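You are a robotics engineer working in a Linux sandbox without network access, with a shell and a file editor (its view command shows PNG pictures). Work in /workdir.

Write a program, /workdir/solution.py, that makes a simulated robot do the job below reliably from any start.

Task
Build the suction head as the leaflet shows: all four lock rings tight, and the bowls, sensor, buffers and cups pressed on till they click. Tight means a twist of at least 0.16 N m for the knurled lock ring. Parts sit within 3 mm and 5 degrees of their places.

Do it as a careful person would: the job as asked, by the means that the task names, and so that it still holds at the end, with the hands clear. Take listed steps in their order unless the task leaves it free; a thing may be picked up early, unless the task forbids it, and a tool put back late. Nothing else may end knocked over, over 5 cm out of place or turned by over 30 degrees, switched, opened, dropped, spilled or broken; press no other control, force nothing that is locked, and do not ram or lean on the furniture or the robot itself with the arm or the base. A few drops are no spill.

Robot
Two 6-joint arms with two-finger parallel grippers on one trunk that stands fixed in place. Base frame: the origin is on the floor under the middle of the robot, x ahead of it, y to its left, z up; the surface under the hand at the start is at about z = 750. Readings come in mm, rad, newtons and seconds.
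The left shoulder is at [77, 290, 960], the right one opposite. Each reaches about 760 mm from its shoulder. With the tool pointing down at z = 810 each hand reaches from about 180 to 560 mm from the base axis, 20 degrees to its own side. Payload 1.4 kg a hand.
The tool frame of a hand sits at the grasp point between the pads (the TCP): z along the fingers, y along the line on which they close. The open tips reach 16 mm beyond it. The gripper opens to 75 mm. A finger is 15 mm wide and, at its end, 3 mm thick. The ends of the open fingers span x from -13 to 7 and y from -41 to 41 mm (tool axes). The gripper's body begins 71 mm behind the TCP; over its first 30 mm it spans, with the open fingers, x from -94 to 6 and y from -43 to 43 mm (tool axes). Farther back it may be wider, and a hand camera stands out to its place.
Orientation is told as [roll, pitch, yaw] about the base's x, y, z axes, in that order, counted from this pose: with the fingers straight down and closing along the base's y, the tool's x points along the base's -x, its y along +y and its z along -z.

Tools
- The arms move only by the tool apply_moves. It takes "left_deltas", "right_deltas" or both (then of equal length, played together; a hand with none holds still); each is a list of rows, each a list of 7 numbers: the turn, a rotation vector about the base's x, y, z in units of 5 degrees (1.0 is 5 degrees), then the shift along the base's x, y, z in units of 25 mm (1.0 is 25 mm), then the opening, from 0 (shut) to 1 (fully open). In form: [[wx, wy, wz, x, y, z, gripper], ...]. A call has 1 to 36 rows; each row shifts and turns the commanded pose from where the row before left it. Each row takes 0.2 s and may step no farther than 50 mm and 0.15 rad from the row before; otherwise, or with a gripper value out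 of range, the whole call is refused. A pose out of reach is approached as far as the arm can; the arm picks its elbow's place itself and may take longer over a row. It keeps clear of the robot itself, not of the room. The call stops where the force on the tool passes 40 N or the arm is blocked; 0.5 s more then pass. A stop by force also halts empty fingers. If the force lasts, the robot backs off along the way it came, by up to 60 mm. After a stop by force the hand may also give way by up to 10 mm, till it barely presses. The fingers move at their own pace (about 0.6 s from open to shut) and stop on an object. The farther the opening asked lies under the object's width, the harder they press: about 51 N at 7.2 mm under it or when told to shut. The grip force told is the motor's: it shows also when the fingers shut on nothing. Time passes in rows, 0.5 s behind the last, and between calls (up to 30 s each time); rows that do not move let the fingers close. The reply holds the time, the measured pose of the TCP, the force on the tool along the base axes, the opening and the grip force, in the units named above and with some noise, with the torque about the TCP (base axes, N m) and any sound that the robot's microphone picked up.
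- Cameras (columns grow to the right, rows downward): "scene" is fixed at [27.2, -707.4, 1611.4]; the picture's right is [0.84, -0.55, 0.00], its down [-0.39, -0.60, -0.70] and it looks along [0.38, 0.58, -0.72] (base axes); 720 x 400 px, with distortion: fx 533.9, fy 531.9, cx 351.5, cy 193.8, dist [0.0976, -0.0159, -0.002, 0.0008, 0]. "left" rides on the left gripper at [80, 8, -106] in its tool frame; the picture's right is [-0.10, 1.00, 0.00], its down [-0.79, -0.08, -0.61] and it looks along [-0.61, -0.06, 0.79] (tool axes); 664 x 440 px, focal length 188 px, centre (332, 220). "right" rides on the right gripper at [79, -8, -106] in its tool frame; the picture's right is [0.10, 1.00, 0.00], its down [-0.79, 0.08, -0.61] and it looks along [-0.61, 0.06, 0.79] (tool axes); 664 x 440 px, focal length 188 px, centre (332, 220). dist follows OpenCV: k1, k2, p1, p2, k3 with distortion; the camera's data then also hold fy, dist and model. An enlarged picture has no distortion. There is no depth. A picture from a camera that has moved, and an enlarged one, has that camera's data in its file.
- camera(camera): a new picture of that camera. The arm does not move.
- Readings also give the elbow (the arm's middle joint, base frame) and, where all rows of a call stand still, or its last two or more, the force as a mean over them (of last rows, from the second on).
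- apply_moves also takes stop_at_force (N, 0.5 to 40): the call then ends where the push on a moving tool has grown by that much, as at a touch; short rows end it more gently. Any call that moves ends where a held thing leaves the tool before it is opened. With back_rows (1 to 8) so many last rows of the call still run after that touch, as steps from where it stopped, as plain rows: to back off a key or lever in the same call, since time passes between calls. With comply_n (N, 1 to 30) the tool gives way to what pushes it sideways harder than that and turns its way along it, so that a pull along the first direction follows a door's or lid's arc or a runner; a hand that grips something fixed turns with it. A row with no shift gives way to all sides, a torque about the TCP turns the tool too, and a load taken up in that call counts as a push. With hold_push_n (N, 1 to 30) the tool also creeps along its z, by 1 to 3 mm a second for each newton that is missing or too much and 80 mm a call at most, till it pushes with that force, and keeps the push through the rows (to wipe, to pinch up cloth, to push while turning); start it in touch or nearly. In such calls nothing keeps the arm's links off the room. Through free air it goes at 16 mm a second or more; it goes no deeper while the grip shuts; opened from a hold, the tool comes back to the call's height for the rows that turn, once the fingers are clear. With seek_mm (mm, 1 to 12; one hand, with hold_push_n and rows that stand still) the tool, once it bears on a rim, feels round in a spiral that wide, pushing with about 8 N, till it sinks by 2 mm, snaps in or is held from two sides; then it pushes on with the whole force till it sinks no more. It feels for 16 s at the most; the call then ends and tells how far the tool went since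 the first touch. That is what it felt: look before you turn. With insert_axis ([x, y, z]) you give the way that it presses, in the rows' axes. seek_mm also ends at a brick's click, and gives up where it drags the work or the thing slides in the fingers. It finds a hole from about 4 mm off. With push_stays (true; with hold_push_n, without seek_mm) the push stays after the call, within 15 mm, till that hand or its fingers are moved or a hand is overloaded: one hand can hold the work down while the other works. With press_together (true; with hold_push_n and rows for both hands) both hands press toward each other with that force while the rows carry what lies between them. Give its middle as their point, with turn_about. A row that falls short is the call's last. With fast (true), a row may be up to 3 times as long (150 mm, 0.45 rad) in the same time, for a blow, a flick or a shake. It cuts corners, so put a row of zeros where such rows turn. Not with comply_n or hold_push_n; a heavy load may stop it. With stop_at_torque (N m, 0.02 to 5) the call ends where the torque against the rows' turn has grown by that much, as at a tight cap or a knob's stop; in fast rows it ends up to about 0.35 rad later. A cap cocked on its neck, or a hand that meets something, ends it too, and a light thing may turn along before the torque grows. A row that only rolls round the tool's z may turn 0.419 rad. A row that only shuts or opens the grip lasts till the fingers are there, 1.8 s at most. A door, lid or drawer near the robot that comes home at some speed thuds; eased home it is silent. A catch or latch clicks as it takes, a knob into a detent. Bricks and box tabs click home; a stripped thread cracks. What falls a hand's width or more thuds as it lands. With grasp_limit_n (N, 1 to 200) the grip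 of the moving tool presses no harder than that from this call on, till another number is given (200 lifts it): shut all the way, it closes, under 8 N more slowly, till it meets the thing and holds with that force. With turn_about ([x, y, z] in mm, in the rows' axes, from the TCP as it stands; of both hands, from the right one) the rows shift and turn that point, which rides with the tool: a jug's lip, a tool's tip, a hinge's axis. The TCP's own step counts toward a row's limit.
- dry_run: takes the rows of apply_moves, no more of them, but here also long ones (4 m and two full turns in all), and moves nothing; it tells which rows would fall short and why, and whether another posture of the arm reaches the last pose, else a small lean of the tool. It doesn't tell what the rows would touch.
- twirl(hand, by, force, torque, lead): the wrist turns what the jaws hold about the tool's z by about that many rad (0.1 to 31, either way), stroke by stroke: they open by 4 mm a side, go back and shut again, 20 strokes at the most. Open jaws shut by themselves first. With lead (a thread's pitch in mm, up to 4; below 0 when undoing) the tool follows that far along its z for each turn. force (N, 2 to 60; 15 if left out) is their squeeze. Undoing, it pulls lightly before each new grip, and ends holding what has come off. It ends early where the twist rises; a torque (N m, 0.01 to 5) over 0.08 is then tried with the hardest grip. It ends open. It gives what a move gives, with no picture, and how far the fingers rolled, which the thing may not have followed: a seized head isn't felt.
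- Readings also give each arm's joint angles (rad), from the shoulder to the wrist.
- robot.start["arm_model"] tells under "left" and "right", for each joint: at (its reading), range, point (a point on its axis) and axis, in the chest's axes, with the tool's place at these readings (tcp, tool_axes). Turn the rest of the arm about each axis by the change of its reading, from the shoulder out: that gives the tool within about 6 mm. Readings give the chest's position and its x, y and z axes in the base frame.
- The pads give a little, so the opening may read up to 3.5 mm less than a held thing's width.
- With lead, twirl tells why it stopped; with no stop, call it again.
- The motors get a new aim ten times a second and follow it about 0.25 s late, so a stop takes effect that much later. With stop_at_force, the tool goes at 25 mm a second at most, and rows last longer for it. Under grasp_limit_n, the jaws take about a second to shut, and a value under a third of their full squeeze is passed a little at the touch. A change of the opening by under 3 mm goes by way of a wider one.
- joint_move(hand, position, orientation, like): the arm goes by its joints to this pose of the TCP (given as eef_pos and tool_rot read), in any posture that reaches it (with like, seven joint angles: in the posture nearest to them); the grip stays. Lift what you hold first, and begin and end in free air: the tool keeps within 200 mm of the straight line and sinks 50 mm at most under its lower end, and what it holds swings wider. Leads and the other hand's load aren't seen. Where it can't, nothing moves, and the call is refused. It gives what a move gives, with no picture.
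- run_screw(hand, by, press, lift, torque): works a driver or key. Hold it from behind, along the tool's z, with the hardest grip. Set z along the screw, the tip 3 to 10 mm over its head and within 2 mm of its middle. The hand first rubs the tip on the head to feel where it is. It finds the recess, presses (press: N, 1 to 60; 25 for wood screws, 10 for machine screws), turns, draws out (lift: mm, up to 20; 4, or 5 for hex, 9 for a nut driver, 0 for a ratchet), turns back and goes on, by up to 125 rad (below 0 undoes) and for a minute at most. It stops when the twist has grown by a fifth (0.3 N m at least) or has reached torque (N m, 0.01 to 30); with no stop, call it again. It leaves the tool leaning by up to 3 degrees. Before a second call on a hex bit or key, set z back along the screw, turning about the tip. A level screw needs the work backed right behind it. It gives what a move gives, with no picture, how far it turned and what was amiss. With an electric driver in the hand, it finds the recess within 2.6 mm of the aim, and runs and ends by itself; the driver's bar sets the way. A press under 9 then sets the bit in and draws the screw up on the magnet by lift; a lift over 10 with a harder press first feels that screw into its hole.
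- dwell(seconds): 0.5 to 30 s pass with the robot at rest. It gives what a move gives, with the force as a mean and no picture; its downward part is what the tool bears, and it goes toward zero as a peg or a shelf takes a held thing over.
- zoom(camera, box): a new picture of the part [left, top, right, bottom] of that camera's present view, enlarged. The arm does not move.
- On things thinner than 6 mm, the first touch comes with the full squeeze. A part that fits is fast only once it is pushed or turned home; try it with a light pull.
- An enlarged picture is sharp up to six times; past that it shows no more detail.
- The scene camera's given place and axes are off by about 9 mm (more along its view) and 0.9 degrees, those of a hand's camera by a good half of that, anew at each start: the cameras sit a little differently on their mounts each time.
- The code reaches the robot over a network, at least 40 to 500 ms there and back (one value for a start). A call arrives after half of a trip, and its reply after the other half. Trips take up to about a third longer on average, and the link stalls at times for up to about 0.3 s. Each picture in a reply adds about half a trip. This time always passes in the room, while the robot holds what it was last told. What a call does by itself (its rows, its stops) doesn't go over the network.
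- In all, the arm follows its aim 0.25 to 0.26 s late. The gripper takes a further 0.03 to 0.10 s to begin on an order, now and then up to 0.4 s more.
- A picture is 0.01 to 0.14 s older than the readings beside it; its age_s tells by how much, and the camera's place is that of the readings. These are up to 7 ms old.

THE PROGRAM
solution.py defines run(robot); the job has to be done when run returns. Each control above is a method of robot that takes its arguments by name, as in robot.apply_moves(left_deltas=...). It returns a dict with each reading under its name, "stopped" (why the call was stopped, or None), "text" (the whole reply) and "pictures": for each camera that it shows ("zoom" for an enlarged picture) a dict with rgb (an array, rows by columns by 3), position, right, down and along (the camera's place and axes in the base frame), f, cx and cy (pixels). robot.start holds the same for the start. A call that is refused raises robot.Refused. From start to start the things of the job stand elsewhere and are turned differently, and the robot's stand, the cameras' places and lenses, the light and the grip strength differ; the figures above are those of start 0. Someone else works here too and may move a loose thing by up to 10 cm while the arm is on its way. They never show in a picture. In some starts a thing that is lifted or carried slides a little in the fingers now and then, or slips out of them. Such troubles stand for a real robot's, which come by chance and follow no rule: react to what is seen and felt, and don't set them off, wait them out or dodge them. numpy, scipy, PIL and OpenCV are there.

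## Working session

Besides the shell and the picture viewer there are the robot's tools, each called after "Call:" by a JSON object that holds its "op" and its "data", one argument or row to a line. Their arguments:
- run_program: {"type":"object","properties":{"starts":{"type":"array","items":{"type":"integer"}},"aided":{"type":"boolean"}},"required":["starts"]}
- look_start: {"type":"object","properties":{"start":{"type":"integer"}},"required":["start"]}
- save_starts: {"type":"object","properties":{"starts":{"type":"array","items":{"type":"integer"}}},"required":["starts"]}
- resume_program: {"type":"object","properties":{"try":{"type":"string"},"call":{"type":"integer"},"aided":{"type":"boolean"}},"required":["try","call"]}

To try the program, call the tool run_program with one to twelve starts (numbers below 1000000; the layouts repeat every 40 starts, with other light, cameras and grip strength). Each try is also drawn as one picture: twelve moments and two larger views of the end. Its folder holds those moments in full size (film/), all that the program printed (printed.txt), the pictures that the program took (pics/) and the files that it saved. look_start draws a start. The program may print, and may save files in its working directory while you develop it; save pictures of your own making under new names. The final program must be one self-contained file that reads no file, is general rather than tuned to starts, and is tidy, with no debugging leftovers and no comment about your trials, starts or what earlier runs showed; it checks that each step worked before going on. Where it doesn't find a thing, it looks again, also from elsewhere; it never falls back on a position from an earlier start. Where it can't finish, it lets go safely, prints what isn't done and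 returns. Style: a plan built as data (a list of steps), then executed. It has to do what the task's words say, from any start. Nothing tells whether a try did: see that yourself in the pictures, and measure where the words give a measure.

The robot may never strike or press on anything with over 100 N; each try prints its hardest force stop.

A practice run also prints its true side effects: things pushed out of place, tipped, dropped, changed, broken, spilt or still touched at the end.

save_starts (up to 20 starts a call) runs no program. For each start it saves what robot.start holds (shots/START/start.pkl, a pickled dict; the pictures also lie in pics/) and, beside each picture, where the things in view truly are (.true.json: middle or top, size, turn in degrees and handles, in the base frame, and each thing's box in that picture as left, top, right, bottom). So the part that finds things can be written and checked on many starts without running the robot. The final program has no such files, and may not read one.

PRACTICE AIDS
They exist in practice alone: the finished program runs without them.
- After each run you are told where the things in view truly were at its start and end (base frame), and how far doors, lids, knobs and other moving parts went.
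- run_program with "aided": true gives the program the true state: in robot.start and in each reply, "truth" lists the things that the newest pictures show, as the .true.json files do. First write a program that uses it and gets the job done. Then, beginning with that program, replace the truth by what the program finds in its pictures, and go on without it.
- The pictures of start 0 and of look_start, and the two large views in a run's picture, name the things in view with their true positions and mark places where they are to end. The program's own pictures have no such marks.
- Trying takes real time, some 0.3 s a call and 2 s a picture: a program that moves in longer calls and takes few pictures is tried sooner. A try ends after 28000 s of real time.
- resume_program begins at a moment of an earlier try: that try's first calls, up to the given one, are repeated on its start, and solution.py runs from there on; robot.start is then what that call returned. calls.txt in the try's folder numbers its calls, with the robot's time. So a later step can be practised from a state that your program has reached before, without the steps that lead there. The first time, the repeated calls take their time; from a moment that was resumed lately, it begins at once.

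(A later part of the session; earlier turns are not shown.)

```bash
cd /workdir && cat src/c_view.py src/c_xshape.py
```

```text
# ---------------------------------------------------------------- pictures

class View:
    """A picture with its camera's pose in the mat's frame."""

    def __init__(self, shot, pose):
        self.rgb, self.f, self.pose = shot["rgb"], shot["f"], pose
        self.middle = np.array([shot["cx"], shot["cy"]]) - 0.5
        self.size = np.array(self.rgb.shape[1::-1])
        self.hidden = np.zeros(self.rgb.shape[:2], np.uint8)
        self.levels = {}

    @property
    def image(self):
        return cv2.GaussianBlur(self.rgb.astype(np.float32), (0, 0), 0.7)

    @property
    def eye(self):
        return self.pose[:3, 3]

    def project(self, points, pose=None):
        """Pixels of points; those behind the camera land far outside."""
        pose = self.pose if pose is None else pose
        local = (points - pose[:3, 3]) @ pose[:3, :3]
        pixels = self.middle + self.f * local[..., :2] / np.maximum(local[..., 2:], 5)
        return np.where(local[..., 2:] > 5, np.clip(pixels, -2e4, 2e4), -2e4)

    def rays(self, pixels):
        flat = (np.asarray(pixels) - self.middle) / self.f
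        return np.concatenate([flat, np.ones(flat.shape[:-1] + (1,))], -1) @ self.pose[:3, :3].T

    def on_level(self, pixels, z):
        rays = self.rays(pixels)
        return self.eye + rays * ((z - self.eye[2]) / np.minimum(rays[..., 2:], -1e-3))

    def sample(self, image, pixels, outside=0):
        flat = pixels.reshape(len(pixels), -1, 2).astype(np.float32)
        values = cv2.remap(image, flat, None, cv2.INTER_LINEAR,
                           borderMode=cv2.BORDER_CONSTANT, borderValue=outside)
        return values.reshape(pixels.shape[:-1] + image.shape[2:])

    def within(self, pixels):
        return ((pixels >= 3) & (pixels < self.size - 4)).all(-1)

    def shows(self, pixels):
        cells = np.clip(pixels, 0, self.size - 1).astype(int)
        return self.within(pixels) & (self.hidden[cells[..., 1], cells[..., 0]] == 0)

    def hide(self, points, grow, pose=None):
        """Leave the hull of the points' image, grown by so many pixels, out of all fits."""
        pixels = self.project(points, pose)
        if (pixels > -2e4).all():
            hull = cv2.convexHull(np.round(pixels).astype(np.int32))
            cv2.fillConvexPoly(self.hidden, hull, 1)
            cv2.polylines(self.hidden, [hull], True, 1, 2 * grow)
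            for maps in self.levels.values():
                maps.cover(self.hidden)

    def hide_box(self, box, frame):
        """Leave out all that lies in the direction of a box, which may reach behind the camera."""
        pixels = np.stack(np.meshgrid(*(np.arange(0, count, 4) + 1.5 for count in self.size)), -1)
        ends = carry(inverse(frame), self.eye + 1000 * self.rays(pixels))
        covered = crosses_box(ends, carry(inverse(frame), self.eye), box).astype(np.uint8)
        self.uncover(self.hidden | cv2.resize(covered, self.size, interpolation=cv2.INTER_NEAREST))

    def uncover(self, hidden):
        """Take another mask of what is hidden."""
        self.hidden = hidden.copy()
        for maps in self.levels.values():
            maps.cover(self.hidden)

    def scale_at(self, point):
        """Pixels per mm at a point."""
        return self.f / max((point - self.eye) @ self.pose[:3, 2], 20)

    def maps(self, point):
        """The picture's edge and colour maps, at a size that suits things near a point."""
        return self.level(int(np.clip(self.scale_at(point) / 1.6 + 0.3, 1, 5)))

    def level(self, shrink):
        if shrink not in self.levels:
            self.levels[shrink] = Maps(self, shrink)
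        return self.levels[shrink]

    def normals(self, points, tangents):
        """Pixels of outline points, and the unit normals of the outline there."""
        pixels = self.project(points)
        along = unit(self.project(points + 0.1 * tangents) - pixels)
        return pixels, np.stack([-along[:, 1], along[:, 0]], -1)

    def edge_score(self, guesses, tangents, shrink):
        """How many points of each guess at an outline (guesses, points, 3) lie on fitting edges."""
        maps, normals = self.level(shrink), self.normals(guesses[0], tangents)[1]
        across = np.round(np.arctan2(normals[:, 1], normals[:, 0]) * 8 / np.pi).astype(int) % 8
        cells = maps.cells(self.project(guesses))
        return (maps.near.ravel()[cells * 8 + across] * maps.open.ravel()[cells]).sum(1) / 255

    def edges(self, points, tangents, reach, image=None):
        """Look across an outline for the picture's edges.

        Gives the offset of each edge in pixels, its strength, and how the
        outline point's pixel moves across the edge with the point.
        """
        image = self.image if image is None else image
        pixels, normals = self.normals(points, tangents)
        spacing = max(0.5, reach / 10)
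        steps = np.arange(-int(reach / spacing) - 2, int(reach / spacing) + 3) * spacing
        along = np.stack([normals[:, 1], -normals[:, 0]], -1)
        grid = (pixels[:, None, None] + normals[:, None, None] * steps[:, None, None]
                + along[:, None, None] * np.array([-1.5, 0, 1.5])[:, None])
        grid = np.clip(grid, 0, self.size - 1)
        profile = self.sample(image, grid).mean(2).reshape(len(points), len(steps), -1)
        slope = np.linalg.norm(profile[:, 2:] - profile[:, :-2], axis=2) / (2 * spacing)
        before, here, after = slope[:, :-2], slope[:, 1:-1], slope[:, 2:]
        steps = steps[2:-2]
        peaks = (here > before) & (here >= after)
        best = np.argmax(peaks * here * np.exp(-0.8 * (steps / reach) ** 2), axis=1)
        rows = np.arange(len(points))
        a, b, c = before[rows, best], here[rows, best], after[rows, best]
        offsets = steps[best] + spacing * np.clip(0.5 * (a - c) / (a - 2 * b + c - 1e-6), -0.5, 0.5)
        strength = b * peaks.any(1) * self.shows(pixels)
        local = (points - self.eye) @ self.pose[:3, :3]
        depth = np.maximum(local[:, 2:], 5)
        pull = np.c_[normals, -(normals * local[:, :2]).sum(1, keepdims=True) / depth] * self.f / depth
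        return offsets, strength, pull @ self.pose[:3, :3].T


def ramp(values, zero, one):
    return np.clip((values - zero) / (one - zero), 0, 1)


def colour_map(rgb, colour):
    """How well each pixel fits a colour, from 0 to 1."""
    red, green, blue = np.moveaxis(rgb.astype(np.float32), -1, 0)
    top = np.maximum(np.maximum(red, green), blue)
    if colour == "dark":
        return ramp(top, 105, 75) * ramp(top - np.minimum(red, blue), 30, 18)
    if colour == "pale":
        return ramp(top, 45, 70) * ramp(np.abs(blue - red) / (top + 10), 0.4, 0.25)
    if colour == "cool":
        return ramp(top, 25, 45) * ramp((red - blue) / (top + 10), 0.3, 0.15)
    hue = (green - blue) / np.maximum(red - blue, 1)
    low, high = {"red": (-0.5, 0.13), "orange": (0.2, 0.5), "yellow": (0.6, 1.1)}[colour]
    return (ramp((red - blue) / (red + 15), 0.25, 0.45)
            * ramp(hue, low - 0.08, low) * ramp(hue, high + 0.08, high))


class Maps:
    """For scoring guesses: how near each pixel is to an edge of each of eight directions."""

    def __init__(self, view, shrink):
        self.shrink = shrink
        width, height = view.size // shrink
        self.rgb = cv2.resize(view.rgb[:height * shrink, :width * shrink], (width, height),
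                              interpolation=cv2.INTER_AREA)
        self.cover(view.hidden)
        tone = cv2.GaussianBlur(20 * np.sqrt(self.rgb.astype(np.float32) + 12), (0, 0), 0.8)
        dx, dy = cv2.Sobel(tone, -1, 1, 0) / 8, cv2.Sobel(tone, -1, 0, 1) / 8
        xx, xy, yy = (dx * dx).sum(-1), (dx * dy).sum(-1), (dy * dy).sum(-1)
        strength = np.sqrt(xx + yy)
        sharp = np.maximum(strength - 0.6 * cv2.medianBlur(np.minimum(strength * 8, 255).astype(np.uint8), 9) / 8, 0)
        thin = cv2.Canny((dx * 32).astype(np.int16), (dy * 32).astype(np.int16), 16, 24, L2gradient=True) > 0
        self.ridges = thin * ramp(np.log(sharp + 0.1), np.log(0.9), np.log(5.0)).astype(np.float32)
        angle = np.arctan2(2 * xy, xx - yy) / 2
        channels = []
        for direction in np.arange(8) * np.pi / 8:
            near = self.ridges * ramp(np.cos(2 * (angle - direction)), 0.5, 0.87).astype(np.float32)
            spread = near
            for grow, keep in enumerate((0.85, 0.6, 0.4, 0.22)):
                spread = cv2.dilate(spread, cv2.getStructuringElement(grow % 2, (3, 3)))
                near = np.maximum(near, keep * spread)
            channels.append((255 * near).astype(np.uint8))
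        self.near = np.stack(channels, -1)
        self.colours = {}

    def cover(self, hidden):
        height, width = self.rgb.shape[:2]
        hidden = hidden[self.shrink // 2::self.shrink, self.shrink // 2::self.shrink]
        self.open = np.pad(hidden[1:height - 1, 1:width - 1] == 0, 1)

    def colour(self, name):
        if name not in self.colours:
            fit = cv2.morphologyEx(colour_map(self.rgb, name), cv2.MORPH_CLOSE, np.ones((3, 3), np.uint8))
            if name == "red":
                for blob in cv2.findContours((fit > 0.5).astype(np.uint8), cv2.RETR_EXTERNAL, cv2.CHAIN_APPROX_SIMPLE)[0]:
                    cv2.fillConvexPoly(fit, cv2.convexHull(blob), 1.0)
            self.colours[name] = fit.astype(np.float16)
        return self.colours[name]

    def cells(self, pixels):
        """Flat indices of the view's pixels in these maps."""
        height, width = self.open.shape
        cells = (pixels + 0.5) * np.float32(1 / self.shrink)
        return (np.clip(cells[..., 1], 0, height - 1).astype(np.int32) * width
                + np.clip(cells[..., 0], 0, width - 1).astype(np.int32))


def line_points(start, end, count, margin=0.06):
    start, end = np.asarray(start, float), np.asarray(end, float)
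    shares = np.linspace(margin, 1 - margin, count)[:, None]
    return start + (end - start) * shares, np.tile(unit(end - start), (count, 1))


def arc_points(centre, radius, count, middle=0.0, half=np.pi):
    angles = middle + half * ((np.arange(count) + 0.5) * 2 / count - 1)
    return np.asarray(centre, float) + radius * level(angles), level(angles + np.pi / 2)


def joined(pieces):
    return tuple(np.concatenate(column) for column in zip(*pieces))


def robust_solve(slopes, offsets, weights, scale, prior, gap):
    """The step that best meets the offsets and a prior (information, gap to its mean)."""
    step = np.zeros(slopes.shape[1])
    for widen in (3.0, 2.0, 1.4, 1.0, 1.0):
        trust = weights / (1 + ((offsets - slopes @ step) / (scale * widen)) ** 2) ** 2
        information = slopes.T @ (slopes * trust[:, None])
        step = np.linalg.solve(information + prior, slopes.T @ (trust * offsets) + prior @ gap)
    return step, information


def crosses_box(points, eye, box):
    """Whether the box stands between each point and the eye."""
    rays = eye - points
    ends = np.array([(corner - points) / np.where(np.abs(rays) < 1e-9, 1e-9, rays) for corner in box])
    return np.maximum(ends.min(0).max(-1), 0.004) < np.minimum(ends.max(0).min(-1), 1)


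def box_outline(box, eye, spacing, rims=True):
    """The edges of a box's top and, of the sides that face the eye, the lower ones.

    Without rims the upper edges of those sides are left out."""
    pieces = []
    for axis in (0, 1):
        for end, outward in ((0, -1), (1, 1)):
            start, stop = box[0].copy(), box[1].copy()
            start[axis] = stop[axis] = box[end, axis]
            facing = (eye[axis] - start[axis]) * outward > 0 and box[0, 2] < box[1, 2]
            for z in box[:1 + rims, 2] if facing else box[1:, 2]:
                start[2] = stop[2] = z
                length = np.linalg.norm(stop - start)
                pieces.append(line_points(start, stop, int(length / spacing), 4 / length))
    return pieces


def post_outline(foot, radius, low, high, eye):
    """The two side edges of an upright post."""
    facing = np.arctan2(eye[1] - foot[1], eye[0] - foot[0])
    half = np.arccos(min(1.0, radius / np.hypot(*(eye - foot)[:2])))
    return [line_points(side + low * Z, side + high * Z, int((high - low) / 4) + 1)
            for side in foot + radius * level(facing + np.array([-half, half]))]


def fixture_outline(eye):
    """Points and tangents on the edges of the mat, the plate and the bar."""
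    pieces = (box_outline(MAT - 1.2 * Z, eye, 10, False) + box_outline(PLATE[[0, 1]] * [1, 1, 0] + PLATE_Z * Z, eye, 5)
              + box_outline(BAR * [1, 1, 0] + BAR[1, 2] * Z, eye, 8))
    pieces += [arc_points((*hole, PLATE_Z), 5.0, 10) for hole in BUFFER_HOLES]
    pieces.append(arc_points((*SENSOR_HOLE, PLATE_Z), 7.0, 12))
    for x, y in SEATS:
        pieces.append(arc_points((x, y, PLATE_Z), 12.85, 10, np.arctan2(eye[1] - y, eye[0] - x), 1.3))
    for x, y in STEMS:
        for radius, low, high in ((3.9, 4, 24), (3.3, 44, 54)):
            pieces += post_outline(np.array([x, y, PLATE_Z]), radius, low, high, eye)
    points, tangents = joined(pieces)
    clear = ~crosses_box(points, eye, PLATE + [[0.5], [-0.5]])
    return points[clear], tangents[clear]


def finger_outline(opening):
    """Points and tangents on the edges of the fingers that their camera sees, in the tool frame."""
    lines = [((8, 1.8, 12), (8.3, 5.25, -8), 10), ((9.4, 6, -15), (10, 13.9, -35), 6), ((6, 0.5, 16), (6, 2, 16), 5),
             ((2, 0, 16), (-6, 0.15, 16), 4), ((-11.9, -0.25, 8), (-37.3, 1.3, -20), 6)]
    return joined([line_points(*((np.array(end) + opening / 2 * Y) * [1, side, 1] for end in ends), count)
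                   for side in (-1, 1) for *ends, count in lines])


def blueness(rgb):
    """How blue each pixel is against its brightness: about 0.3 on the mat, 0 on grey."""
    rgb = rgb.astype(np.float32)
    return (rgb[..., 2] - rgb[..., 0]) / (rgb[..., 2] + rgb[..., 0] + 25)


def mat_evidence(rgb):
    """1 where a pixel is as blue as the mat, -1 where it is light and not blue, else near 0."""
    rgb = cv2.GaussianBlur(rgb.astype(np.float32), (0, 0), 1.0)
    blue = np.clip((blueness(rgb) - 0.14) / 0.05, -1, 1)
    light = np.clip(rgb.max(-1) / 60 - 0.9, 0.1, 1)
    return np.where(blue > 0, blue, blue * light).astype(np.float32)


def mat_pattern(spacing):
    """Points in the mat's frame, with 1 where they are blue and -1 where they are not."""
    x, y = np.meshgrid(np.arange(MAT[0, 0] - 40, MAT[1, 0] + 40, spacing) + spacing / 2,
                       np.arange(MAT[0, 1] - 60, MAT[1, 1] + 60, spacing) + spacing / 2)
    points = np.c_[x.ravel(), y.ravel(), np.zeros(x.size)]
    signs = -np.ones(len(points))
    for box, sign in ((MAT, 1), (PLATE, -1), (BAR, -1)):
        inside = ((points[:, :2] > box[0, :2]) & (points[:, :2] < box[1, :2])).all(1)
        signs[inside], points[inside, 2] = sign, box[1, 2]
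    return points, signs


def find_mat(shots):
    """The mat's rough pose in the robot's base frame, from its blue in several pictures."""
    cell, low = 8.0, np.array([-300.0, -1100.0])
< truncated lines 308-344 >
...20]]
        scatter = np.linalg.cholesky(0.7 * np.cov(elite.T) + 0.3 * scatter @ scatter.T)
        mean = elite.mean(0)
    view.pose = nudged(view.pose, root @ mean)


def align_by_blue(view, spread):
    """Bring a view near its true pose by the mat's blue."""
    evidence = mat_evidence(view.rgb) * (view.hidden == 0)
    points, signs = mat_pattern(14.0)

    def score(project, number):
        seen = view.sample(cv2.GaussianBlur(evidence, (0, 0), 5.5 - number / 2), project(points))
        return seen @ signs - 0.5 * np.abs(seen).sum(1)

    search_pose(view, spread, score, 9)


def align_by_edges(view, spread, points, tangents):
    """Bring a view near its true pose by the edges of an outline."""
    pixels, normals = view.normals(points, tangents)
    shown = view.shows(pixels)
    across = np.round(np.arctan2(normals[shown, 1], normals[shown, 0]) * 8 / np.pi).astype(int) % 8
    coarse = 4 if view.f > 300 else 2

    def score(project, number):
        maps = view.level(max(coarse >> number // 4, 1))
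        return maps.near.ravel()[maps.cells(project(points[shown])) * 8 + across].sum(1) * 2.0 / max(len(across), 60)

    search_pose(view, spread, score, 11)


def align_to_outline(view, expected, spread, reaches, outline=fixture_outline):
    """Fit a view's pose to the edges of an outline, which is a function of the eye.

    Gives the information gained on the pose, and the share of the edges in
    sight that were found.
    """
    prior = np.linalg.inv(spread)
    for reach in reaches:
        points, tangents = outline(view.eye)
        offsets, strength, pull = view.edges(points, tangents, reach)
        slopes = np.c_[-pull, np.cross(pull, points - view.eye)]
        scale = max(0.5, reach / 5)
        weights = ramp(strength, 1, 5) / (2.5 * scale) ** 2
        step, information = robust_solve(slopes, offsets, weights, scale, prior,
                                         step_between(view.pose, expected))
        view.pose = nudged(view.pose, step)
    found = (np.abs(offsets - slopes @ step) < 0.7 + view.f / 1000) & (strength > 1.5)
    return information, found.sum() / max(view.shows(view.project(points)).sum(), 25)


# ---------------------------------------------------------------- the parts' shapes

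class Shape:
    """A body of revolution, in a frame that has its origin in the middle of its foot.

    The profile runs in (radius, height) from the foot up the outside; creases are those of its
    circles that show as edges; lying is its tilt when it has fallen over; its colour begins at bare.
    """

    CELL = 0.1
    MARKS = 48

    def __init__(self, colour, profile, creases, lying=90, bare=-1):
        self.colour, self.lying, self.bare = colour, lying * DEG, bare
        self.profile = np.array([(0, 0), *profile, (0, profile[-1][1])], float)
        self.creases = np.array(creases, float)
        self.radius, self.length = self.profile.max(0)
        self.middle = self.length / 2 * Z
        self.section = np.zeros((int(self.length / self.CELL) + 12, int(self.radius / self.CELL) + 12), np.uint8)
        cv2.fillPoly(self.section, [np.round(self.profile / self.CELL + [0, 5]).astype(np.int32)], 1)
        self.section = cv2.erode(self.section, np.ones((5, 5), np.uint8))
        corners = cv2.convexHull(self.profile.astype(np.float32))[:, 0]
        self.hull = np.concatenate([arc_points((0, 0, z), r, 16, np.pi / 16)[0] for r, z in corners if r])
        self.sketches = {}

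    def placed(self, centres, axes):
        """The poses that have these middles and axes."""
        return pose_of(frame_along(axes), centres - axes * self.length / 2)

    def hides(self, points, eye):
        """Whether the body stands between each point and the eye, all in its own frame."""
        steps = np.arange(0.7, self.length + self.radius, 1.0)[:, None]
        march = points[:, None] + unit(eye - points)[:, None] * steps
        rows = np.clip(march[..., 2] / self.CELL + 5.5, 0, self.section.shape[0] - 1)
        columns = np.clip(np.hypot(march[..., 0], march[..., 1]) / self.CELL, 0, self.section.shape[1] - 1)
        return self.section[rows.astype(int), columns.astype(int)].any(1)

    def outline(self, eye, spacing):
        """Points and tangents of the edges that show from an eye in the body's own frame."""
        pieces = [arc_points((0, 0, z), r, int(2 * np.pi * r / spacing) + 4) for r, z in self.creases]
        away, facing = np.hypot(eye[0], eye[1]), np.arctan2(eye[1], eye[0])
        for (r0, z0), (r1, z1) in zip(self.profile, self.profile[1:]):
            if z1 - z0 < 2:
                continue
            cosine = (r0 + (r1 - r0) / (z1 - z0) * (eye[2] - z0)) / max(away, 1e-6)
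            if abs(cosine) < 0.95:
                for out in level(facing + np.array([-1, 1]) * np.arccos(cosine)):
                    count = int((z1 - z0) / spacing) + 1
                    pieces.append(line_points(r0 * out + z0 * Z, r1 * out + z1 * Z, count, 0.5 / count))
        points, tangents = joined(pieces)
        shown = ~self.hides(points, eye)
        return points[shown], tangents[shown]

    def sketch(self, slant, distance):
        """Marks on the outline for an eye on the body's x side, measured from its middle: their
        points and tangents, and the way out of the silhouette for those that lie on it."""
        key = (round(slant / (3 * DEG)), round(np.log(distance) * 3))
        if key not in self.sketches:
            eye = self.middle + np.exp(key[1] / 3) * (turn(key[0] * 3 * DEG * Y) @ Z)
            points, tangents = self.outline(eye, 1.0)
            rays = unit(points - eye)
            normals = unit(np.cross(tangents, rays))
            misses = [~self.hides(points + side * normals + self.length * rays * 0.7, eye)
                      & ~self.hides(points + side * normals, eye) for side in (1.5, -1.5)]
            outward = normals * ((1.0 * misses[0] - misses[1]) * (points[:, 2] > self.bare))[:, None]
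            kept = np.arange(len(points)) if self.colour != "red" else np.flatnonzero(outward.any(1))
            kept = kept[np.linspace(0, len(kept) - 1, self.MARKS).astype(int)]
            self.sketches[key] = np.array([points[kept] - self.middle, tangents[kept], outward[kept]])
        return self.sketches[key]

    def score(self, views, centres, axes):
        """How well the views bear out guesses: several middles (axes, middles, 3) for each axis."""
        total = weights = whole = 0
        anchors = centres.mean(1)
        for view in views:
            maps = view.maps(anchors.mean(0))
            sight = view.eye - anchors
            slants, distances = angle_between(unit(sight), axes), np.linalg.norm(sight, axis=1)
            sketches = np.array([self.sketch(*seen) for seen in zip(slants, distances)])
            points, tangents, outward = np.swapaxes(sketches, 0, 1) @ np.swapaxes(frame_toward(axes, sight), 1, 2)
            points = points + anchors[:, None]
            pixels = view.project(points)
            along = view.project(points + 0.1 * tangents) - pixels
            across = np.round(np.arctan2(along[..., 0], -along[..., 1]) * 8 / np.pi).astype(np.int32) % 8
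            out = (view.project(points + 2.2 * outward) - pixels).astype(np.float32)[:, None]
            moves = (view.project(centres) - view.project(anchors)[:, None]).astype(np.float32)
            marks = pixels.astype(np.float32)[:, None] + moves[:, :, None]
            cells = maps.cells(marks)
            clear = ~(crosses_box(points, view.eye, PLATE) | crosses_box(points, view.eye, BAR))
            shown = maps.open.ravel()[cells] & clear[:, None]
            rim = shown & outward.any(-1)[:, None]
            colour = maps.colour(self.colour).ravel()
            edges = (maps.near.ravel()[cells * 8 + across[:, None]] * shown).sum(-1) / 255
            inside, outside = ((colour[maps.cells(marks + side * out)] * rim).sum(-1) / (rim.sum(-1) + 0.5)
                               for side in (-1, 1))
            count = shown.sum(-1)
            if self.colour in ("pale", "cool"):
                fit = edges * (0.5 + 0.5 * inside)
            else:
                share = 0.6 if self.colour == "red" else 0.3
                fit = (1 - share) * edges * (0.15 + 0.85 * inside) + share * count * (inside - outside)
            sharpness = min(view.scale_at(anchors.mean(0)), 3.0)
            total, weights = total + sharpness * fit, weights + sharpness * count
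            whole += sharpness * self.MARKS / 2
        return total / np.maximum(weights + 8, max(whole, 45))

    def lying_axes(self, count):
        return np.cos(self.lying) * Z + np.sin(self.lying) * level(np.arange(count) * 2 * np.pi / count)

    def resting_score(self, views, centres, axes):
        """The guesses set on the ground, and their scores, less a handicap where they need something to lean on."""
        centres = self.resting(centres, axes)
        off = np.abs(angle_between(axes, Z)[:, None] - [0, self.lying, np.pi]).min(1)
        return centres, self.score(views, centres, axes) - 0.08 * ramp(off, 0.1, 0.4)[:, None]

    def search(self, views, pose, spread, rests=False, rounds=5):
        """Improve a rough pose by trying guesses around it; spread is in mm and rad.
        With rests, the guesses lie on the ground.  Gives the best pose and its score."""
        generator = np.random.default_rng(0)
        centre, axis = carry(pose, self.middle), pose[:3, 2]
        for narrow in 0.62 ** np.arange(rounds):
            tips = generator.standard_normal((24 if spread[1] else 1, 3)) * spread[1] * narrow
            shifts = generator.standard_normal((len(tips), 100 if spread[1] else 400, 3)) * spread[0] * narrow
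            tips[0] = shifts[0, 0] = 0
            axes, centres = unit(axis + tips), centre + shifts
            centres, scores = self.resting_score(views, centres, axes) if rests else (
                centres, self.score(views, centres, axes))
            best = np.unravel_index(np.argmax(scores), scores.shape)
            centre, axis = centres[best], axes[best[0]]
        return self.placed(centre, axis), scores[best]

    def slipped(self, view, pose, tool):
        """The pose to which the body has slid or swung between the pads, if the view clearly shows one."""
        swings, slides = np.arange(-30, 31, 3.0)[:, None], np.arange(-12, 12.1, 0.5)
        turns, pad = turn(swings * DEG * tool[:3, 1]), carry(tool, 10 * Z)
        across = unit(np.cross(tool[:3, 1], pad - view.eye))
        axes = turns @ pose[:3, 2]
        centres = (pad + turns @ (carry(pose, self.middle) - pad))[:, None] + slides[:, None] * across
        unlikely = np.minimum(0.04 * np.abs(swings), 0.27) + 0.1 * (np.abs(slides) > 1.5) + 0.004 * np.abs(slides)
        scores = self.score([view], centres, axes) - unlikely
        best = np.unravel_index(np.argmax(scores), scores.shape)
        print('  slipped %.2f' % (scores + unlikely)[best], swings[best[0], 0], slides[best[1]], 'SLID' * int(unlikely[best] > 0.1))  # DEV
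        return self.placed(centres[best], axes[best[0]]) if unlikely[best] > 0.1 else None

    def resting(self, centres, axes):
        """These middles (axes, middles, 3), at the height where the body touches the ground."""
        hull = (self.hull - self.middle) @ np.swapaxes(frame_toward(axes, Z + 1e-3 * X), 1, 2)
        lifts = ground_height(centres[:, :, None, :2] + hull[:, None, :, :2]) - hull[:, None, :, 2]
        return np.concatenate([centres[..., :2], lifts.max(-1)[..., None]], -1)

    def fit(self, views, pose, spread, expected=None, depth=5.0):
        """Fit a pose to the edges in the views; spread is the covariance of the expected pose.

        Each view may be off a little across its sight and by depth along it, for a body's
        size tells its distance poorly.  Gives the pose and the share of its edges found.
        """
        expected = pose if expected is None else expected
        sights = [unit(pose[:3, 3] - view.eye) for view in views]
        prior = np.linalg.inv(block_diag(spread, *(0.12 * np.eye(3) + depth ** 2 * np.outer(way, way) for way in sights)))
        images, slack = [self.picture_of(view, pose) for view in views], np.zeros((len(views), 3))
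        for reach in (1.4, 0.8, 0.5):
            rows = []
            for view, image, shift, own in zip(views, images, slack, np.eye(len(views))):
                seen = shifted(pose, shift)
                points, tangents = self.outline(carry(inverse(seen), view.eye), 1.2)
                points, tangents = carry(seen, points), tangents @ seen[:3, :3].T
                pixel = 1 / view.scale_at(seen[:3, 3])
                offsets, strength, pull = view.edges(points, tangents, max(reach / pixel, 2), image)
                rows.append((np.c_[pull, np.cross(points - seen[:3, 3], pull), np.kron(own, pull)] * pixel,
                             offsets * pixel, ramp(strength, 0.4, 2.0), view.shows(view.project(points))))
            slopes, offsets, trust, shown = joined(rows)
            scale = max(0.15, reach / 4)
            step = robust_solve(slopes, offsets, trust / (2 * scale) ** 2, scale, prior,
                                np.r_[step_between(pose, expected), -slack.ravel()])[0]
            pose, slack = nudged(pose, step[:6]), slack + step[6:].reshape(-1, 3)
        found = (np.abs(offsets - slopes @ step) < 0.3) * trust
        return pose, found.sum() / max(shown.sum(), 30)

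    def picture_of(self, view, pose):
        """The image whose edges are the body's: for a spring, its red with the gaps closed."""
        if self.colour != "red":
            return view.image
        size = 2 * int(2.5 * view.scale_at(pose[:3, 3])) + 1
        brush = cv2.getStructuringElement(cv2.MORPH_ELLIPSE, (size, size))
        closed = cv2.morphologyEx((100 * colour_map(view.image, "red")).astype(np.uint8), cv2.MORPH_CLOSE, brush)
        return cv2.GaussianBlur(closed.astype(np.float32), (0, 0), 1.0)


SHAPES = {
    "spring": Shape("red", [(6, 0), (7.15, 1.2), (7.15, 24.8), (6, 26)], [(7.0, 1.2), (7.1, 24.8)]),
    "ring": Shape("cool", [(8, 0), (8, 3.5), (12.9, 3.5), (12.9, 15)],
                  [(8, 0), (12.7, 3.5), (12.7, 15), (4.3, 15), (4.3, 0)]),
    "filter": Shape("pale", [(9.4, 0), (10, 0.6), (10, 23.4), (9.4, 24)],
                    [(10, 0.6), (10, 23.4), (4.4, 23), (4.4, 1), (9.4, 24), (9.4, 0)]),
    "bowl": Shape("cool", [(16.5, 0), (16.5, 35), (14.5, 37)], [(16.5, 0), (16.5, 6), (16.3, 35.5)]),
    "sensor": Shape("orange", [(4.9, 0), (5.9, 1), (5.9, 14), (9, 14), (9, 59), (8, 60)],
                    [(5.6, 0.4), (9, 14), (9, 20), (8.8, 59.4)], bare=21),
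    "buffer": Shape("yellow", [(3.2, 0), (4, 0.8), (4, 14), (9, 14), (9, 47), (7.4, 54.3), (4, 56)],
                    [(3.7, 0.3), (9, 14), (7.4, 54.3)], bare=13.9),
    "cup": Shape("dark", [(10, 0), (10, 14.5), (15.5, 18.5), (11, 22), (16.5, 26), (11.5, 29.5), (20, 35), (20, 36)],
                 [(10, 0), (15.5, 18.5), (16.5, 26), (20, 35.6)], 75),
}
```

```bash
cd /workdir && cat src/d_chain.py src/e_room.py src/e_search.py
```

```text
# ---------------------------------------------------------------- the arms

class Chain:
    """An arm's nominal kinematics in the robot's base frame."""

    JOINTS = [0, 1, 3, 4, 5, 6]
    SQUARE = np.array([0, 0, 1, 1, 1, 0]) * np.pi / 2

    def __init__(self, start, hand):
        model = start["arm_model"][hand]
        chest = np.round(start["chest position"], 0)
        self.limits = np.array(model["range"])[self.JOINTS]
        self.zero = np.array(model["at"])[self.JOINTS]
        self.points = np.array(model["point"])[self.JOINTS] + chest
        self.axes = unit(np.array(model["axis"])[self.JOINTS])
        axes = Rotation.from_matrix(np.array(model["tool_axes"]).T).as_matrix()
        self.tool = pose_of(axes, np.array(model["tcp"]) + chest)
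        tool, self.points, axes = self.forward(self.SQUARE)
        self.points[:, 1] = self.points[0, 1]
        self.zero, self.axes = self.SQUARE, np.round(axes)
        self.tool = pose_of(TOOL_DOWN, [tool[0, 3], self.points[0, 1], tool[2, 3]])
        upper, fore = np.diff(self.points[1:4], axis=0)
        self.straight = self.SQUARE[2] - angle_between(unit(upper), unit(fore))

    def forward(self, joints):
        """The tool's pose, and a point on each joint's axis with that axis."""
        joints = np.asarray(joints)
        link = pose_of(place=np.zeros(joints.shape[:-1] + (3,)))
        turns = turn((joints - self.zero)[..., None] * self.axes)
        moves = pose_of(turns, self.points - (turns @ self.points[:, :, None])[..., 0])
        points, axes = [], []
        for index in range(6):
            points.append(link[..., :3, :3] @ self.points[index] + link[..., :3, 3])
            axes.append(link[..., :3, :3] @ self.axes[index])
            link = link @ moves[..., index, :, :]
        return link @ self.tool, np.stack(points, -2), np.stack(axes, -2)

    def solve(self, poses):
        """Joint angles for tool poses, elbow up; NaN where the arm is too short."""
        foot = self.points[0]
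        wrist = np.array([self.points[5, 0], foot[1], self.points[4, 2]])
        _, shoulder, elbow, knuckle = (self.points[:4, 0] - foot[0]) + 1j * self.points[:4, 2]
        rotation = poses[..., :3, :3] @ TOOL_DOWN
        centre = poses[..., :3, 3] - rotation @ (self.tool[:3, 3] - wrist)
        out = centre - foot
        swing = np.arctan2(out[..., 1], out[..., 0])
        rest = turn(-swing[..., None] * Z) @ rotation
        pitch = np.arctan2(rest[..., 0, 2], rest[..., 2, 2])
        lean = -np.arcsin(np.clip(rest[..., 1, 2], -1, 1))
        roll = np.arctan2(rest[..., 1, 0], rest[..., 1, 1])
        drop = wrist[0] - foot[0] + 1j * wrist[2] - knuckle
        span = (np.hypot(out[..., 0], out[..., 1]) + 1j * centre[..., 2]
                - drop * np.exp(-1j * pitch) - shoulder)
        upper, fore = elbow - shoulder, knuckle - elbow
        cosine = (abs(span) ** 2 - abs(upper) ** 2 - abs(fore) ** 2) / (2 * abs(upper * fore))
        bend = np.arccos(np.where(np.abs(cosine) < 1, cosine, np.nan)) + np.angle(fore / upper)
        lift = -np.angle(span / (upper + fore * np.exp(-1j * np.nan_to_num(bend))))
        signs = self.axes.sum(1)
        return self.SQUARE + signs * np.stack([swing, lift, bend, pitch - lift - bend, lean, roll], -1)

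    def torques(self, tool, points, axes):
        """The arm's weight on each joint in N m, roughly."""
        centres = np.array([points[0], (points[1] + points[2]) / 2, (points[2] + points[3]) / 2,
                            points[4], points[5], carry(tool, [-10, 0, -105])])
        newtons = np.array([0, 12.8, 9.8, 4.4, 3.9, 7.4])
        moments = np.cumsum((centres * newtons[:, None])[::-1], 0)[::-1]
        levers = moments - np.cumsum(newtons[::-1])[::-1, None] * points
        return (axes * np.cross(levers, -Z)).sum(1) / 1000


class Calibration:
    """Where an arm's tool and camera truly are for its readings, learnt from pictures.

    A Kalman filter holds the foot's pose in the mat's frame, each joint's offset,
    sag under weight and play, the camera's pose on its mount, and a rest that
    is only good near the posture of the last picture.
    """

    FOOT, OFFSET, SAG, PLAY, MOUNT, REST = (slice(6 * n, 6 * n + 6) for n in range(6))
    UNMODELLED = np.diag([0.6] * 3 + [0.002] * 3) ** 2
    WOBBLE = np.diag([0.25] * 3 + [0.001] * 3) ** 2
    DOUBT = np.diag([2.5] * 3 + [0.008] * 3) ** 2

    def __init__(self, chain, mount, base):
        self.chain, self.nominal_mount, self.nominal_base = chain, mount, base
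        self.state = np.zeros(36)
        self.state[self.SAG] = [0, 0.0008, 0.001, 0.008, 0.018, 0.02]
        self.state[self.PLAY] = [-0.0028, -0.0008, -0.0003, -0.0004, -0.001, -0.001]
        self.spread = np.diag([25, 25, 10, 0.015, 0.015, 0.04,
                               0.01, 0.02, 0.03, 0.05, 0.04, 0.04,
                               1e-5, 0.001, 0.002, 0.004, 0.007, 0.01,
                               0.0012, 0.0007, 0.0005, 0.0005, 0.0007, 0.0007,
                               4, 3, 5, 0.007, 0.007, 0.007, 0, 0, 0, 0, 0, 0]) ** 2
        self.anchor = np.full(6, 10.0)

    @property
    def base(self):
        """The robot's base frame in the mat's frame, as this arm's foot has it."""
        foot = pose_of(place=self.chain.points[0])
        return nudged(self.nominal_base @ foot, self.state[self.FOOT]) @ inverse(foot)

    @property
    def mount(self):
        return nudged(self.nominal_mount, self.state[self.MOUNT])

    def errors(self, joints, sides):
        torques = self.chain.torques(*self.chain.forward(joints))
        return self.state[self.OFFSET] + self.state[self.SAG] * torques + self.state[self.PLAY] * sides

    def fade(self, joints):
        return np.exp(-np.linalg.norm(joints - self.anchor) / 1.0)

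    def tool(self, joints, sides):
        """The tool's true pose for joint readings; sides tells where each joint came from."""
        pose = self.base @ self.chain.forward(joints + self.errors(joints, sides))[0]
        return nudged(pose, self.state[self.REST] * self.fade(joints))

    def joints(self, pose, sides=0):
        """The joint readings at which the tool truly has this pose."""
        rest = self.state[self.REST] * np.nan_to_num(self.fade(self.rough_joints(pose)))
        true = self.chain.solve(inverse(self.base) @ nudged(pose, -rest))
        if np.isnan(true).any():
            raise Trouble("a place is out of reach")
        return true - self.errors(true - self.state[self.OFFSET], sides)

    def rough_tool(self, joints):
        return self.base @ self.chain.forward(joints + self.state[self.OFFSET])[0]

    def rough_joints(self, poses):
        return self.chain.solve(inverse(self.base) @ poses) - self.state[self.OFFSET]

    def camera(self, joints, sides):
        """Move the filter to a posture.  Gives the camera's expected pose and how it depends on the state."""
        keep = np.r_[np.ones(30), np.full(6, self.fade(joints))]
        self.state, self.spread, self.anchor = self.state * keep, self.spread * np.outer(keep, keep), joints
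        self.spread[self.REST, self.REST] += (1 - keep[-1] ** 2) * self.UNMODELLED
        base, tool = self.base, self.tool(joints, sides)
        torques = self.chain.torques(*self.chain.forward(joints))
        _, points, axes = self.chain.forward(joints + self.errors(joints, sides))
        points, axes = carry(base, points), axes @ base[:3, :3].T
        pose = tool @ self.mount
        by_joint = np.r_[np.cross(axes, pose[:3, 3] - points).T, axes.T]
        by_foot, by_rest = np.eye(6), np.eye(6)
        by_foot[:3, 3:] = np.cross(np.eye(3), pose[:3, 3] - points[0]).T
        by_rest[:3, 3:] = np.cross(np.eye(3), pose[:3, 3] - tool[:3, 3]).T
        by_mount = np.kron(np.eye(2), tool[:3, :3])
        return pose, np.c_[by_foot, by_joint, by_joint * torques, by_joint * sides, by_mount, by_rest]

    def learn(self, slopes, noise, step, information):
        """Take in a fit that moved a quantity by step; slopes ties it to the state."""
        total = slopes @ self.spread @ slopes.T + noise
        shared = self.spread @ slopes.T
        gained = np.linalg.solve(np.eye(len(step)) + information @ total, information)
        self.state = self.state + shared @ np.linalg.solve(total, step)
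        self.spread = self.spread - shared @ gained @ shared.T
        self.spread = (self.spread + self.spread.T) / 2 + np.diag(np.diag(self.spread)) * 1e-5

    def find_fingers(self, view, opening):
        """Learn the camera's place on the hand from a view of the fingers, and tell if they were found."""
        expected, outline = self.mount, finger_outline(opening)
        spread, noise = self.spread[self.MOUNT, self.MOUNT], np.diag([0.4, 0.3, 0.5] + [0.003] * 3) ** 2
        view.pose = expected
        align_by_edges(view, spread + noise, *outline)
        information, share = align_to_outline(view, expected, spread + noise, [7, 5, 3, 3], lambda eye: outline)
        print('fingers', share, step_between(expected, view.pose) * [1, 1, 1, 57, 57, 57])  # DEV
        if share > 0.6:
            self.learn(np.eye(36)[self.MOUNT], noise, step_between(expected, view.pose), information)
        return share > 0.6

    def locate(self, view, joints, sides):
        """Set a view's pose by the fixture's edges in it, learn from it, and tell if they were found."""
        expected, slopes = self.camera(joints, sides)
        spread = slopes @ self.spread @ slopes.T + self.WOBBLE
        across = np.c_[np.eye(3) / 200, np.cross(np.eye(3), expected[:3, 2]).T]
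        doubt = np.sqrt(np.linalg.eigvalsh(across @ spread @ across.T)[-1])
        view.pose = expected
        if doubt > 0.05:
            align_by_blue(view, spread)
        elif view.shows(view.project(fixture_outline(view.eye)[0])).sum() < 25:
            return False
        begin, best = view.pose, (0, expected)
        for searching in (False, True):
            view.pose = begin
            if searching:
                align_by_edges(view, self.DOUBT + spread * min(1, (0.02 / doubt) ** 2), *fixture_outline(view.eye))
            reaches = [reach for reach in (10, 7) if reach < 2.5 * doubt * view.f and not searching]
            share = align_to_outline(view, expected, spread + self.DOUBT, reaches + [4.5, 3, 2.5])[1]
            best = max(best, (share - 0.05 * searching, view.pose), key=lambda pair: pair[0])
            if share > 0.8:
                break
        view.pose = best[1]
        information, share = align_to_outline(view, expected, spread, [2.5, 2])
        step = step_between(expected, view.pose)
        surprise = step @ np.linalg.solve(spread, step)
        view.share, view.chi, view.doubt, view.step, view.searched = share, surprise, doubt * view.f, step, searching  # DEV
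        if share < 0.55 or surprise > 200 * share ** 3:
            view.pose = expected
            return False
        self.learn(slopes, self.WOBBLE, step, information)
        return True


# ---------------------------------------------------------------- keeping clear

class Solid:
    """A box, or a cylinder about its z, with these half sizes."""

    def __init__(self, pose, half, cylinder=False):
        self.pose, self.half, self.cylinder = pose, np.asarray(half, float), cylinder
        self.reach = np.abs(pose[:3, :3]) @ self.half

    @classmethod
    def box(cls, corners, frame=np.eye(4)):
        corners = np.asarray(corners, float)
        return cls(frame @ pose_of(place=corners.mean(0)), (corners[1] - corners[0]) / 2)

    @classmethod
    def rod(cls, foot, axis, radius, length):
        pose = pose_of(frame_along(axis), np.asarray(foot) + axis * length / 2)
        return cls(pose, [radius, radius, length / 2], True)

    @property
    def corners(self):
        signs = np.array([(x, y, z) for x in (-1, 1) for y in (-1, 1) for z in (-1, 1)])
        return carry(self.pose, signs * self.half)

    def distance(self, points):
        local = np.abs((points - self.pose[:3, 3]) @ self.pose[:3, :3])
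        if self.cylinder:
            local = np.c_[np.hypot(local[:, 0], local[:, 1]), local[:, 2]]
        beyond = local - self.half[-local.shape[1]:]
        return np.linalg.norm(np.maximum(beyond, 0), axis=1) + np.minimum(beyond.max(1), 0)


def clearance(solids, centres, radii, enough=30.0):
    """The least gap between each set of balls (sets, balls, 3) and the solids, up to enough."""
    flat, sizes = centres.reshape(-1, 3), np.tile(radii, len(centres))
    gaps = np.full(len(flat), enough)
    bottoms = flat[:, 2] - sizes - enough
    for solid in solids:
        near = np.flatnonzero(bottoms < solid.pose[2, 3] + solid.reach[2])
        for axis in (1, 0):
            apart = np.abs(flat[near, axis] - solid.pose[axis, 3]) - sizes[near]
            near = near[apart < solid.reach[axis] + enough]
        gaps[near] = np.minimum(gaps[near], solid.distance(flat[near]) - sizes[near])
    return gaps.reshape(centres.shape[:2]).min(1)


def fixture_solids():
    solids = [Solid.box([[TABLE_FRONT, -1000, -60], [1000, 1000, TABLE_Z]]), Solid.box(MAT),
              Solid.box(BAR), Solid.box([[-66, -126, 0], [66, 126, PLATE_Z]])]
    return solids + post_solids()


def post_solids():
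    solids = [Solid.rod((x, y, 0), Z, 5, 12) for x, y in PINS]
    solids += [Solid.rod((x, y, PLATE_Z), Z, 4, STEM_HEIGHT) for x, y in STEMS]
    for x, y in SEATS:
        solids += [Solid.rod((x, y, PLATE_Z), Z, 13, 7), Solid.rod((x, y, PLATE_Z), Z, 4, 20)]
    return solids


@cache
def hand_balls(opening):
    """Balls (x, y, z, radius) in the tool frame that stand for the hand, with room to spare
    where it is far from the fingertips."""
    balls = []
    for z in (16, 12, 7, 2, -4, -10, -18, -27, -36, -46, -58):
        back, thick = max(z - 25, -98), np.interp(z, [-55, -10, 16], [23, 8, 3])
        spare = np.interp(z, [-60, -5], [4, 0])
        for x in np.linspace(back, 7, int((7 - back) / (5.5 + 1.5 * spare)) + 2):
            balls += [(x, side * (opening / 2 + y), z, spare) for side in (-1, 1) for y in (0, thick)]
    wide = max(43, opening / 2 + 23) - 13
    balls += [(x, y, -86, 20) for x in np.linspace(-81, -7, 6) for y in np.linspace(-wide, wide, 6)]
    balls += [(-44, 0, z, 38) for z in (-115, -145, -175)]
    balls += [(x, 0, -112, 14) for x in (10, 30, 50, 70)]
    balls += [(88, 0, -120, 27)]
    return np.array(balls, float)


# ---------------------------------------------------------------- finding things

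@dataclass(eq=False)
class Part:
    kind: str
    pose: np.ndarray
    plain: bool = False  # its pose is known well enough to grip it
    fitted: bool = False  # it is in its place on the plate
    failures: int = 0

    @property
    def shape(self):
        return SHAPES[self.kind]

    @property
    def middle(self):
        return carry(self.pose, self.shape.middle)

    @property
    def axis(self):
        return self.pose[:3, 2]

    @property
    def hull(self):
        return carry(self.pose, self.shape.hull)

    @property
    def solid(self):
        return Solid.rod(self.pose[:3, 3], self.axis, self.shape.radius, self.shape.length)

    def hide_in(self, views):
        for view in views:
            view.hide(self.hull, int(0.8 * view.scale_at(self.middle)) + 1)

    def score(self, views):
        return self.shape.score(views, self.middle[None, None], self.axis[None])[0, 0]

    def overlaps(self, other):
        return other.solid.distance(self.middle[None])[0] < 0.6 * self.shape.radius


def views_of(views, point, most=4):
    """The views that show a point best."""
    probes = point + np.array([(x, y, 0) for x in (-14, 0, 14) for y in (-14, 0, 14)])
    worth = [view.shows(view.project(probes)).mean() * min(view.scale_at(point), 3) for view in views]
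    return [views[index] for index in np.argsort(worth)[::-1][:most] if worth[index] > 0.15]


def busy_patches(views, low, high, leaflet):
    """The middles of the patches of ground where the views show edges that nothing explains,
    the busiest first, and how busy they are."""
    x, y = np.meshgrid(*(np.arange(a + PATCH / 2, b, PATCH) for a, b in zip(low, high)))
    points = np.c_[x.ravel(), y.ravel(), np.zeros(x.size)]
    points[:, 2] = ground_height(points) + 10
    points = points[leaflet.distance(points) > 6]
    total, count = np.zeros(len(points)), np.zeros(len(points))
    for view in views:
        ahead = view.on_level(view.size / 2, 0)
        maps = view.maps(ahead)
        scale = view.scale_at(ahead) / maps.shrink
        ridges = (np.maximum(maps.ridges - 0.3, 0) + 0.3 * maps.colour("red")) * maps.open
        marks, tangents = fixture_outline(view.eye)
        lines = view.project(marks[:, None] + tangents[:, None] * [[-6], [6]]) / maps.shrink
        cv2.polylines(ridges, list(lines[(lines > -1e3).all((1, 2))].astype(np.int32)), False, 0, 4)
        sheet = view.project(leaflet.corners[:4]) / maps.shrink
        if (sheet > -1e3).all():
            cv2.fillConvexPoly(ridges, cv2.convexHull(sheet.astype(np.int32)), 0)
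        cells = maps.cells(view.project(points))
        ridges, shown = (cv2.GaussianBlur(image, (0, 0), 9 * scale).ravel()[cells] * view.within(view.project(points))
                         for image in (ridges, maps.open.astype(np.float32)))
        total += np.sqrt(ridges * scale * shown)
        count += shown
    busy = total / (count + 0.4)
    order = np.argsort(-busy)
    return points[order], busy[order]


def best_guess(views, shape, patch, axes, steps):
    """The best of a grid of resting poses in a patch, and its score."""
    grid = (np.arange(steps) + 0.5) * PATCH / steps - PATCH / 2
    centres = patch + np.array([(x, y, 0) for x in grid for y in grid])
    centres, scores = shape.resting_score(views, np.tile(centres, (len(axes), 1, 1)), axes)
    best = np.unravel_index(np.argmax(scores), scores.shape)
    return shape.placed(centres[best], axes[best[0]]), scores[best]


def all_axes(count):
    """Directions spread evenly over the sphere."""
    heights = 1 - (2 * np.arange(count) + 1) / count
    return level(2.39996 * np.arange(count)) * np.sqrt(1 - heights ** 2)[:, None] + heights[:, None] * Z


def find_parts(views, wanted, known, refuted, leaflet, area):
    """Find up to so many parts of each kind in an area, besides the known ones and those refuted
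    twice: first those that stand, then, where edges are left over, those that lean or lie."""
    wanted, found = dict(wanted), []
    for part in known:
        part.hide_in(views)
    for view in views:
        for post in post_solids() + [Solid.box(LABEL)]:
            view.hide(post.corners, 1)
    for steps, most, tilt in ((10, 170, 0), (8, 24, 12 * DEG)):
        kinds = [kind for kind in wanted if wanted[kind]]
        patches, busy = busy_patches(views, *area, leaflet) if kinds else ([], np.zeros(0))
        patches = [(patch, views_of(views, patch)) for patch in patches[:min(most, (busy > 0.06).sum())]]
        guesses = []
        print('  patches', len(patches), [(*p[:2].astype(int).tolist(), round(float(b), 2)) for (p, _), b in zip(patches, busy)] if tilt else '')  # DEV
        for kind in kinds:
            shape = SHAPES[kind]
            axes = np.r_[all_axes(100), shape.lying_axes(30)] if tilt else Z[None]
            rough = [(*best_guess(seen, shape, patch, axes, steps), seen) for patch, seen in patches if seen]
            for pose, score, seen in sorted(rough, key=lambda guess: -guess[1])[:3 * wanted[kind] + 2]:
                if score > 0.2:
                    pose, score = shape.search(seen, pose, (2.0, tilt), True, 4)
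                    doubt = 0.15 * (len(seen) < 2) + 0.03 * (tilt > 0)
                    guesses.append((score - doubt, doubt, Part(kind, pose), seen))
        for score, doubt, part, seen in sorted(guesses, key=lambda guess: -guess[0]):
            print('  guess', part.kind, part.middle, part.pose[:3, 2], round(score, 2), len(seen)) if score > 0.3 and tilt else 0  # DEV
            doubt += 0.12 * (sum(other.kind == part.kind for other in known + found) >= COUNTS[part.kind])
            if (wanted[part.kind] and not any(part.overlaps(other) for other in known + found)
                    and sum(part.kind == other.kind and part.overlaps(other) for other in refuted) < 2
                    and leaflet.distance(part.hull).min() > -10 and part.score(seen) > SURE + doubt):
                wanted[part.kind] -= 1
                part.plain = score > 0.68 and not tilt and on_open_mat(part.middle)
                found.append(part)
                part.hide_in(views)
    return found


def leaflet_solid(views=()):
    """The leaflet and its stand, fitted to the views; without views, all the room it may take."""
    lean, half, height = turn(28 * DEG * Y), 208, 300
    if not views:
        return Solid.box([[0, -260, 0], [200, 330, height + 10]], pose_of(lean, [105, 0, TABLE_Z]))
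    corners = np.array([(0, -half, 0), (0, half, 0), (0, half, height), (0, -half, height)]) @ lean.T
    points, tangents = joined([line_points(a, b, 20) for a, b in zip(corners, np.roll(corners, -1, 0))])
    generator, best = np.random.default_rng(0), np.array([145, 35, 0.0])
    for number, narrow in enumerate((1, 0.15, 0.09, 0.05, 0.03)):
        tries = best + generator.standard_normal((300 if number else 3000, 3)) * [35, 50, 0.12] * narrow
        poses = pose_of(turn(tries[:, 2:] * Z), tries * [1, 1, 0] + TABLE_Z * Z)
        scores = sum(view.edge_score(carry(poses, points), tangents, 2 if number < 3 else 1) for view in views)
        best, pose = tries[np.argmax(scores)], poses[np.argmax(scores)]
    return Solid.box([[-8, -half - 12, 0], [150, half + 12, height + 10]], pose @ pose_of(lean))
```

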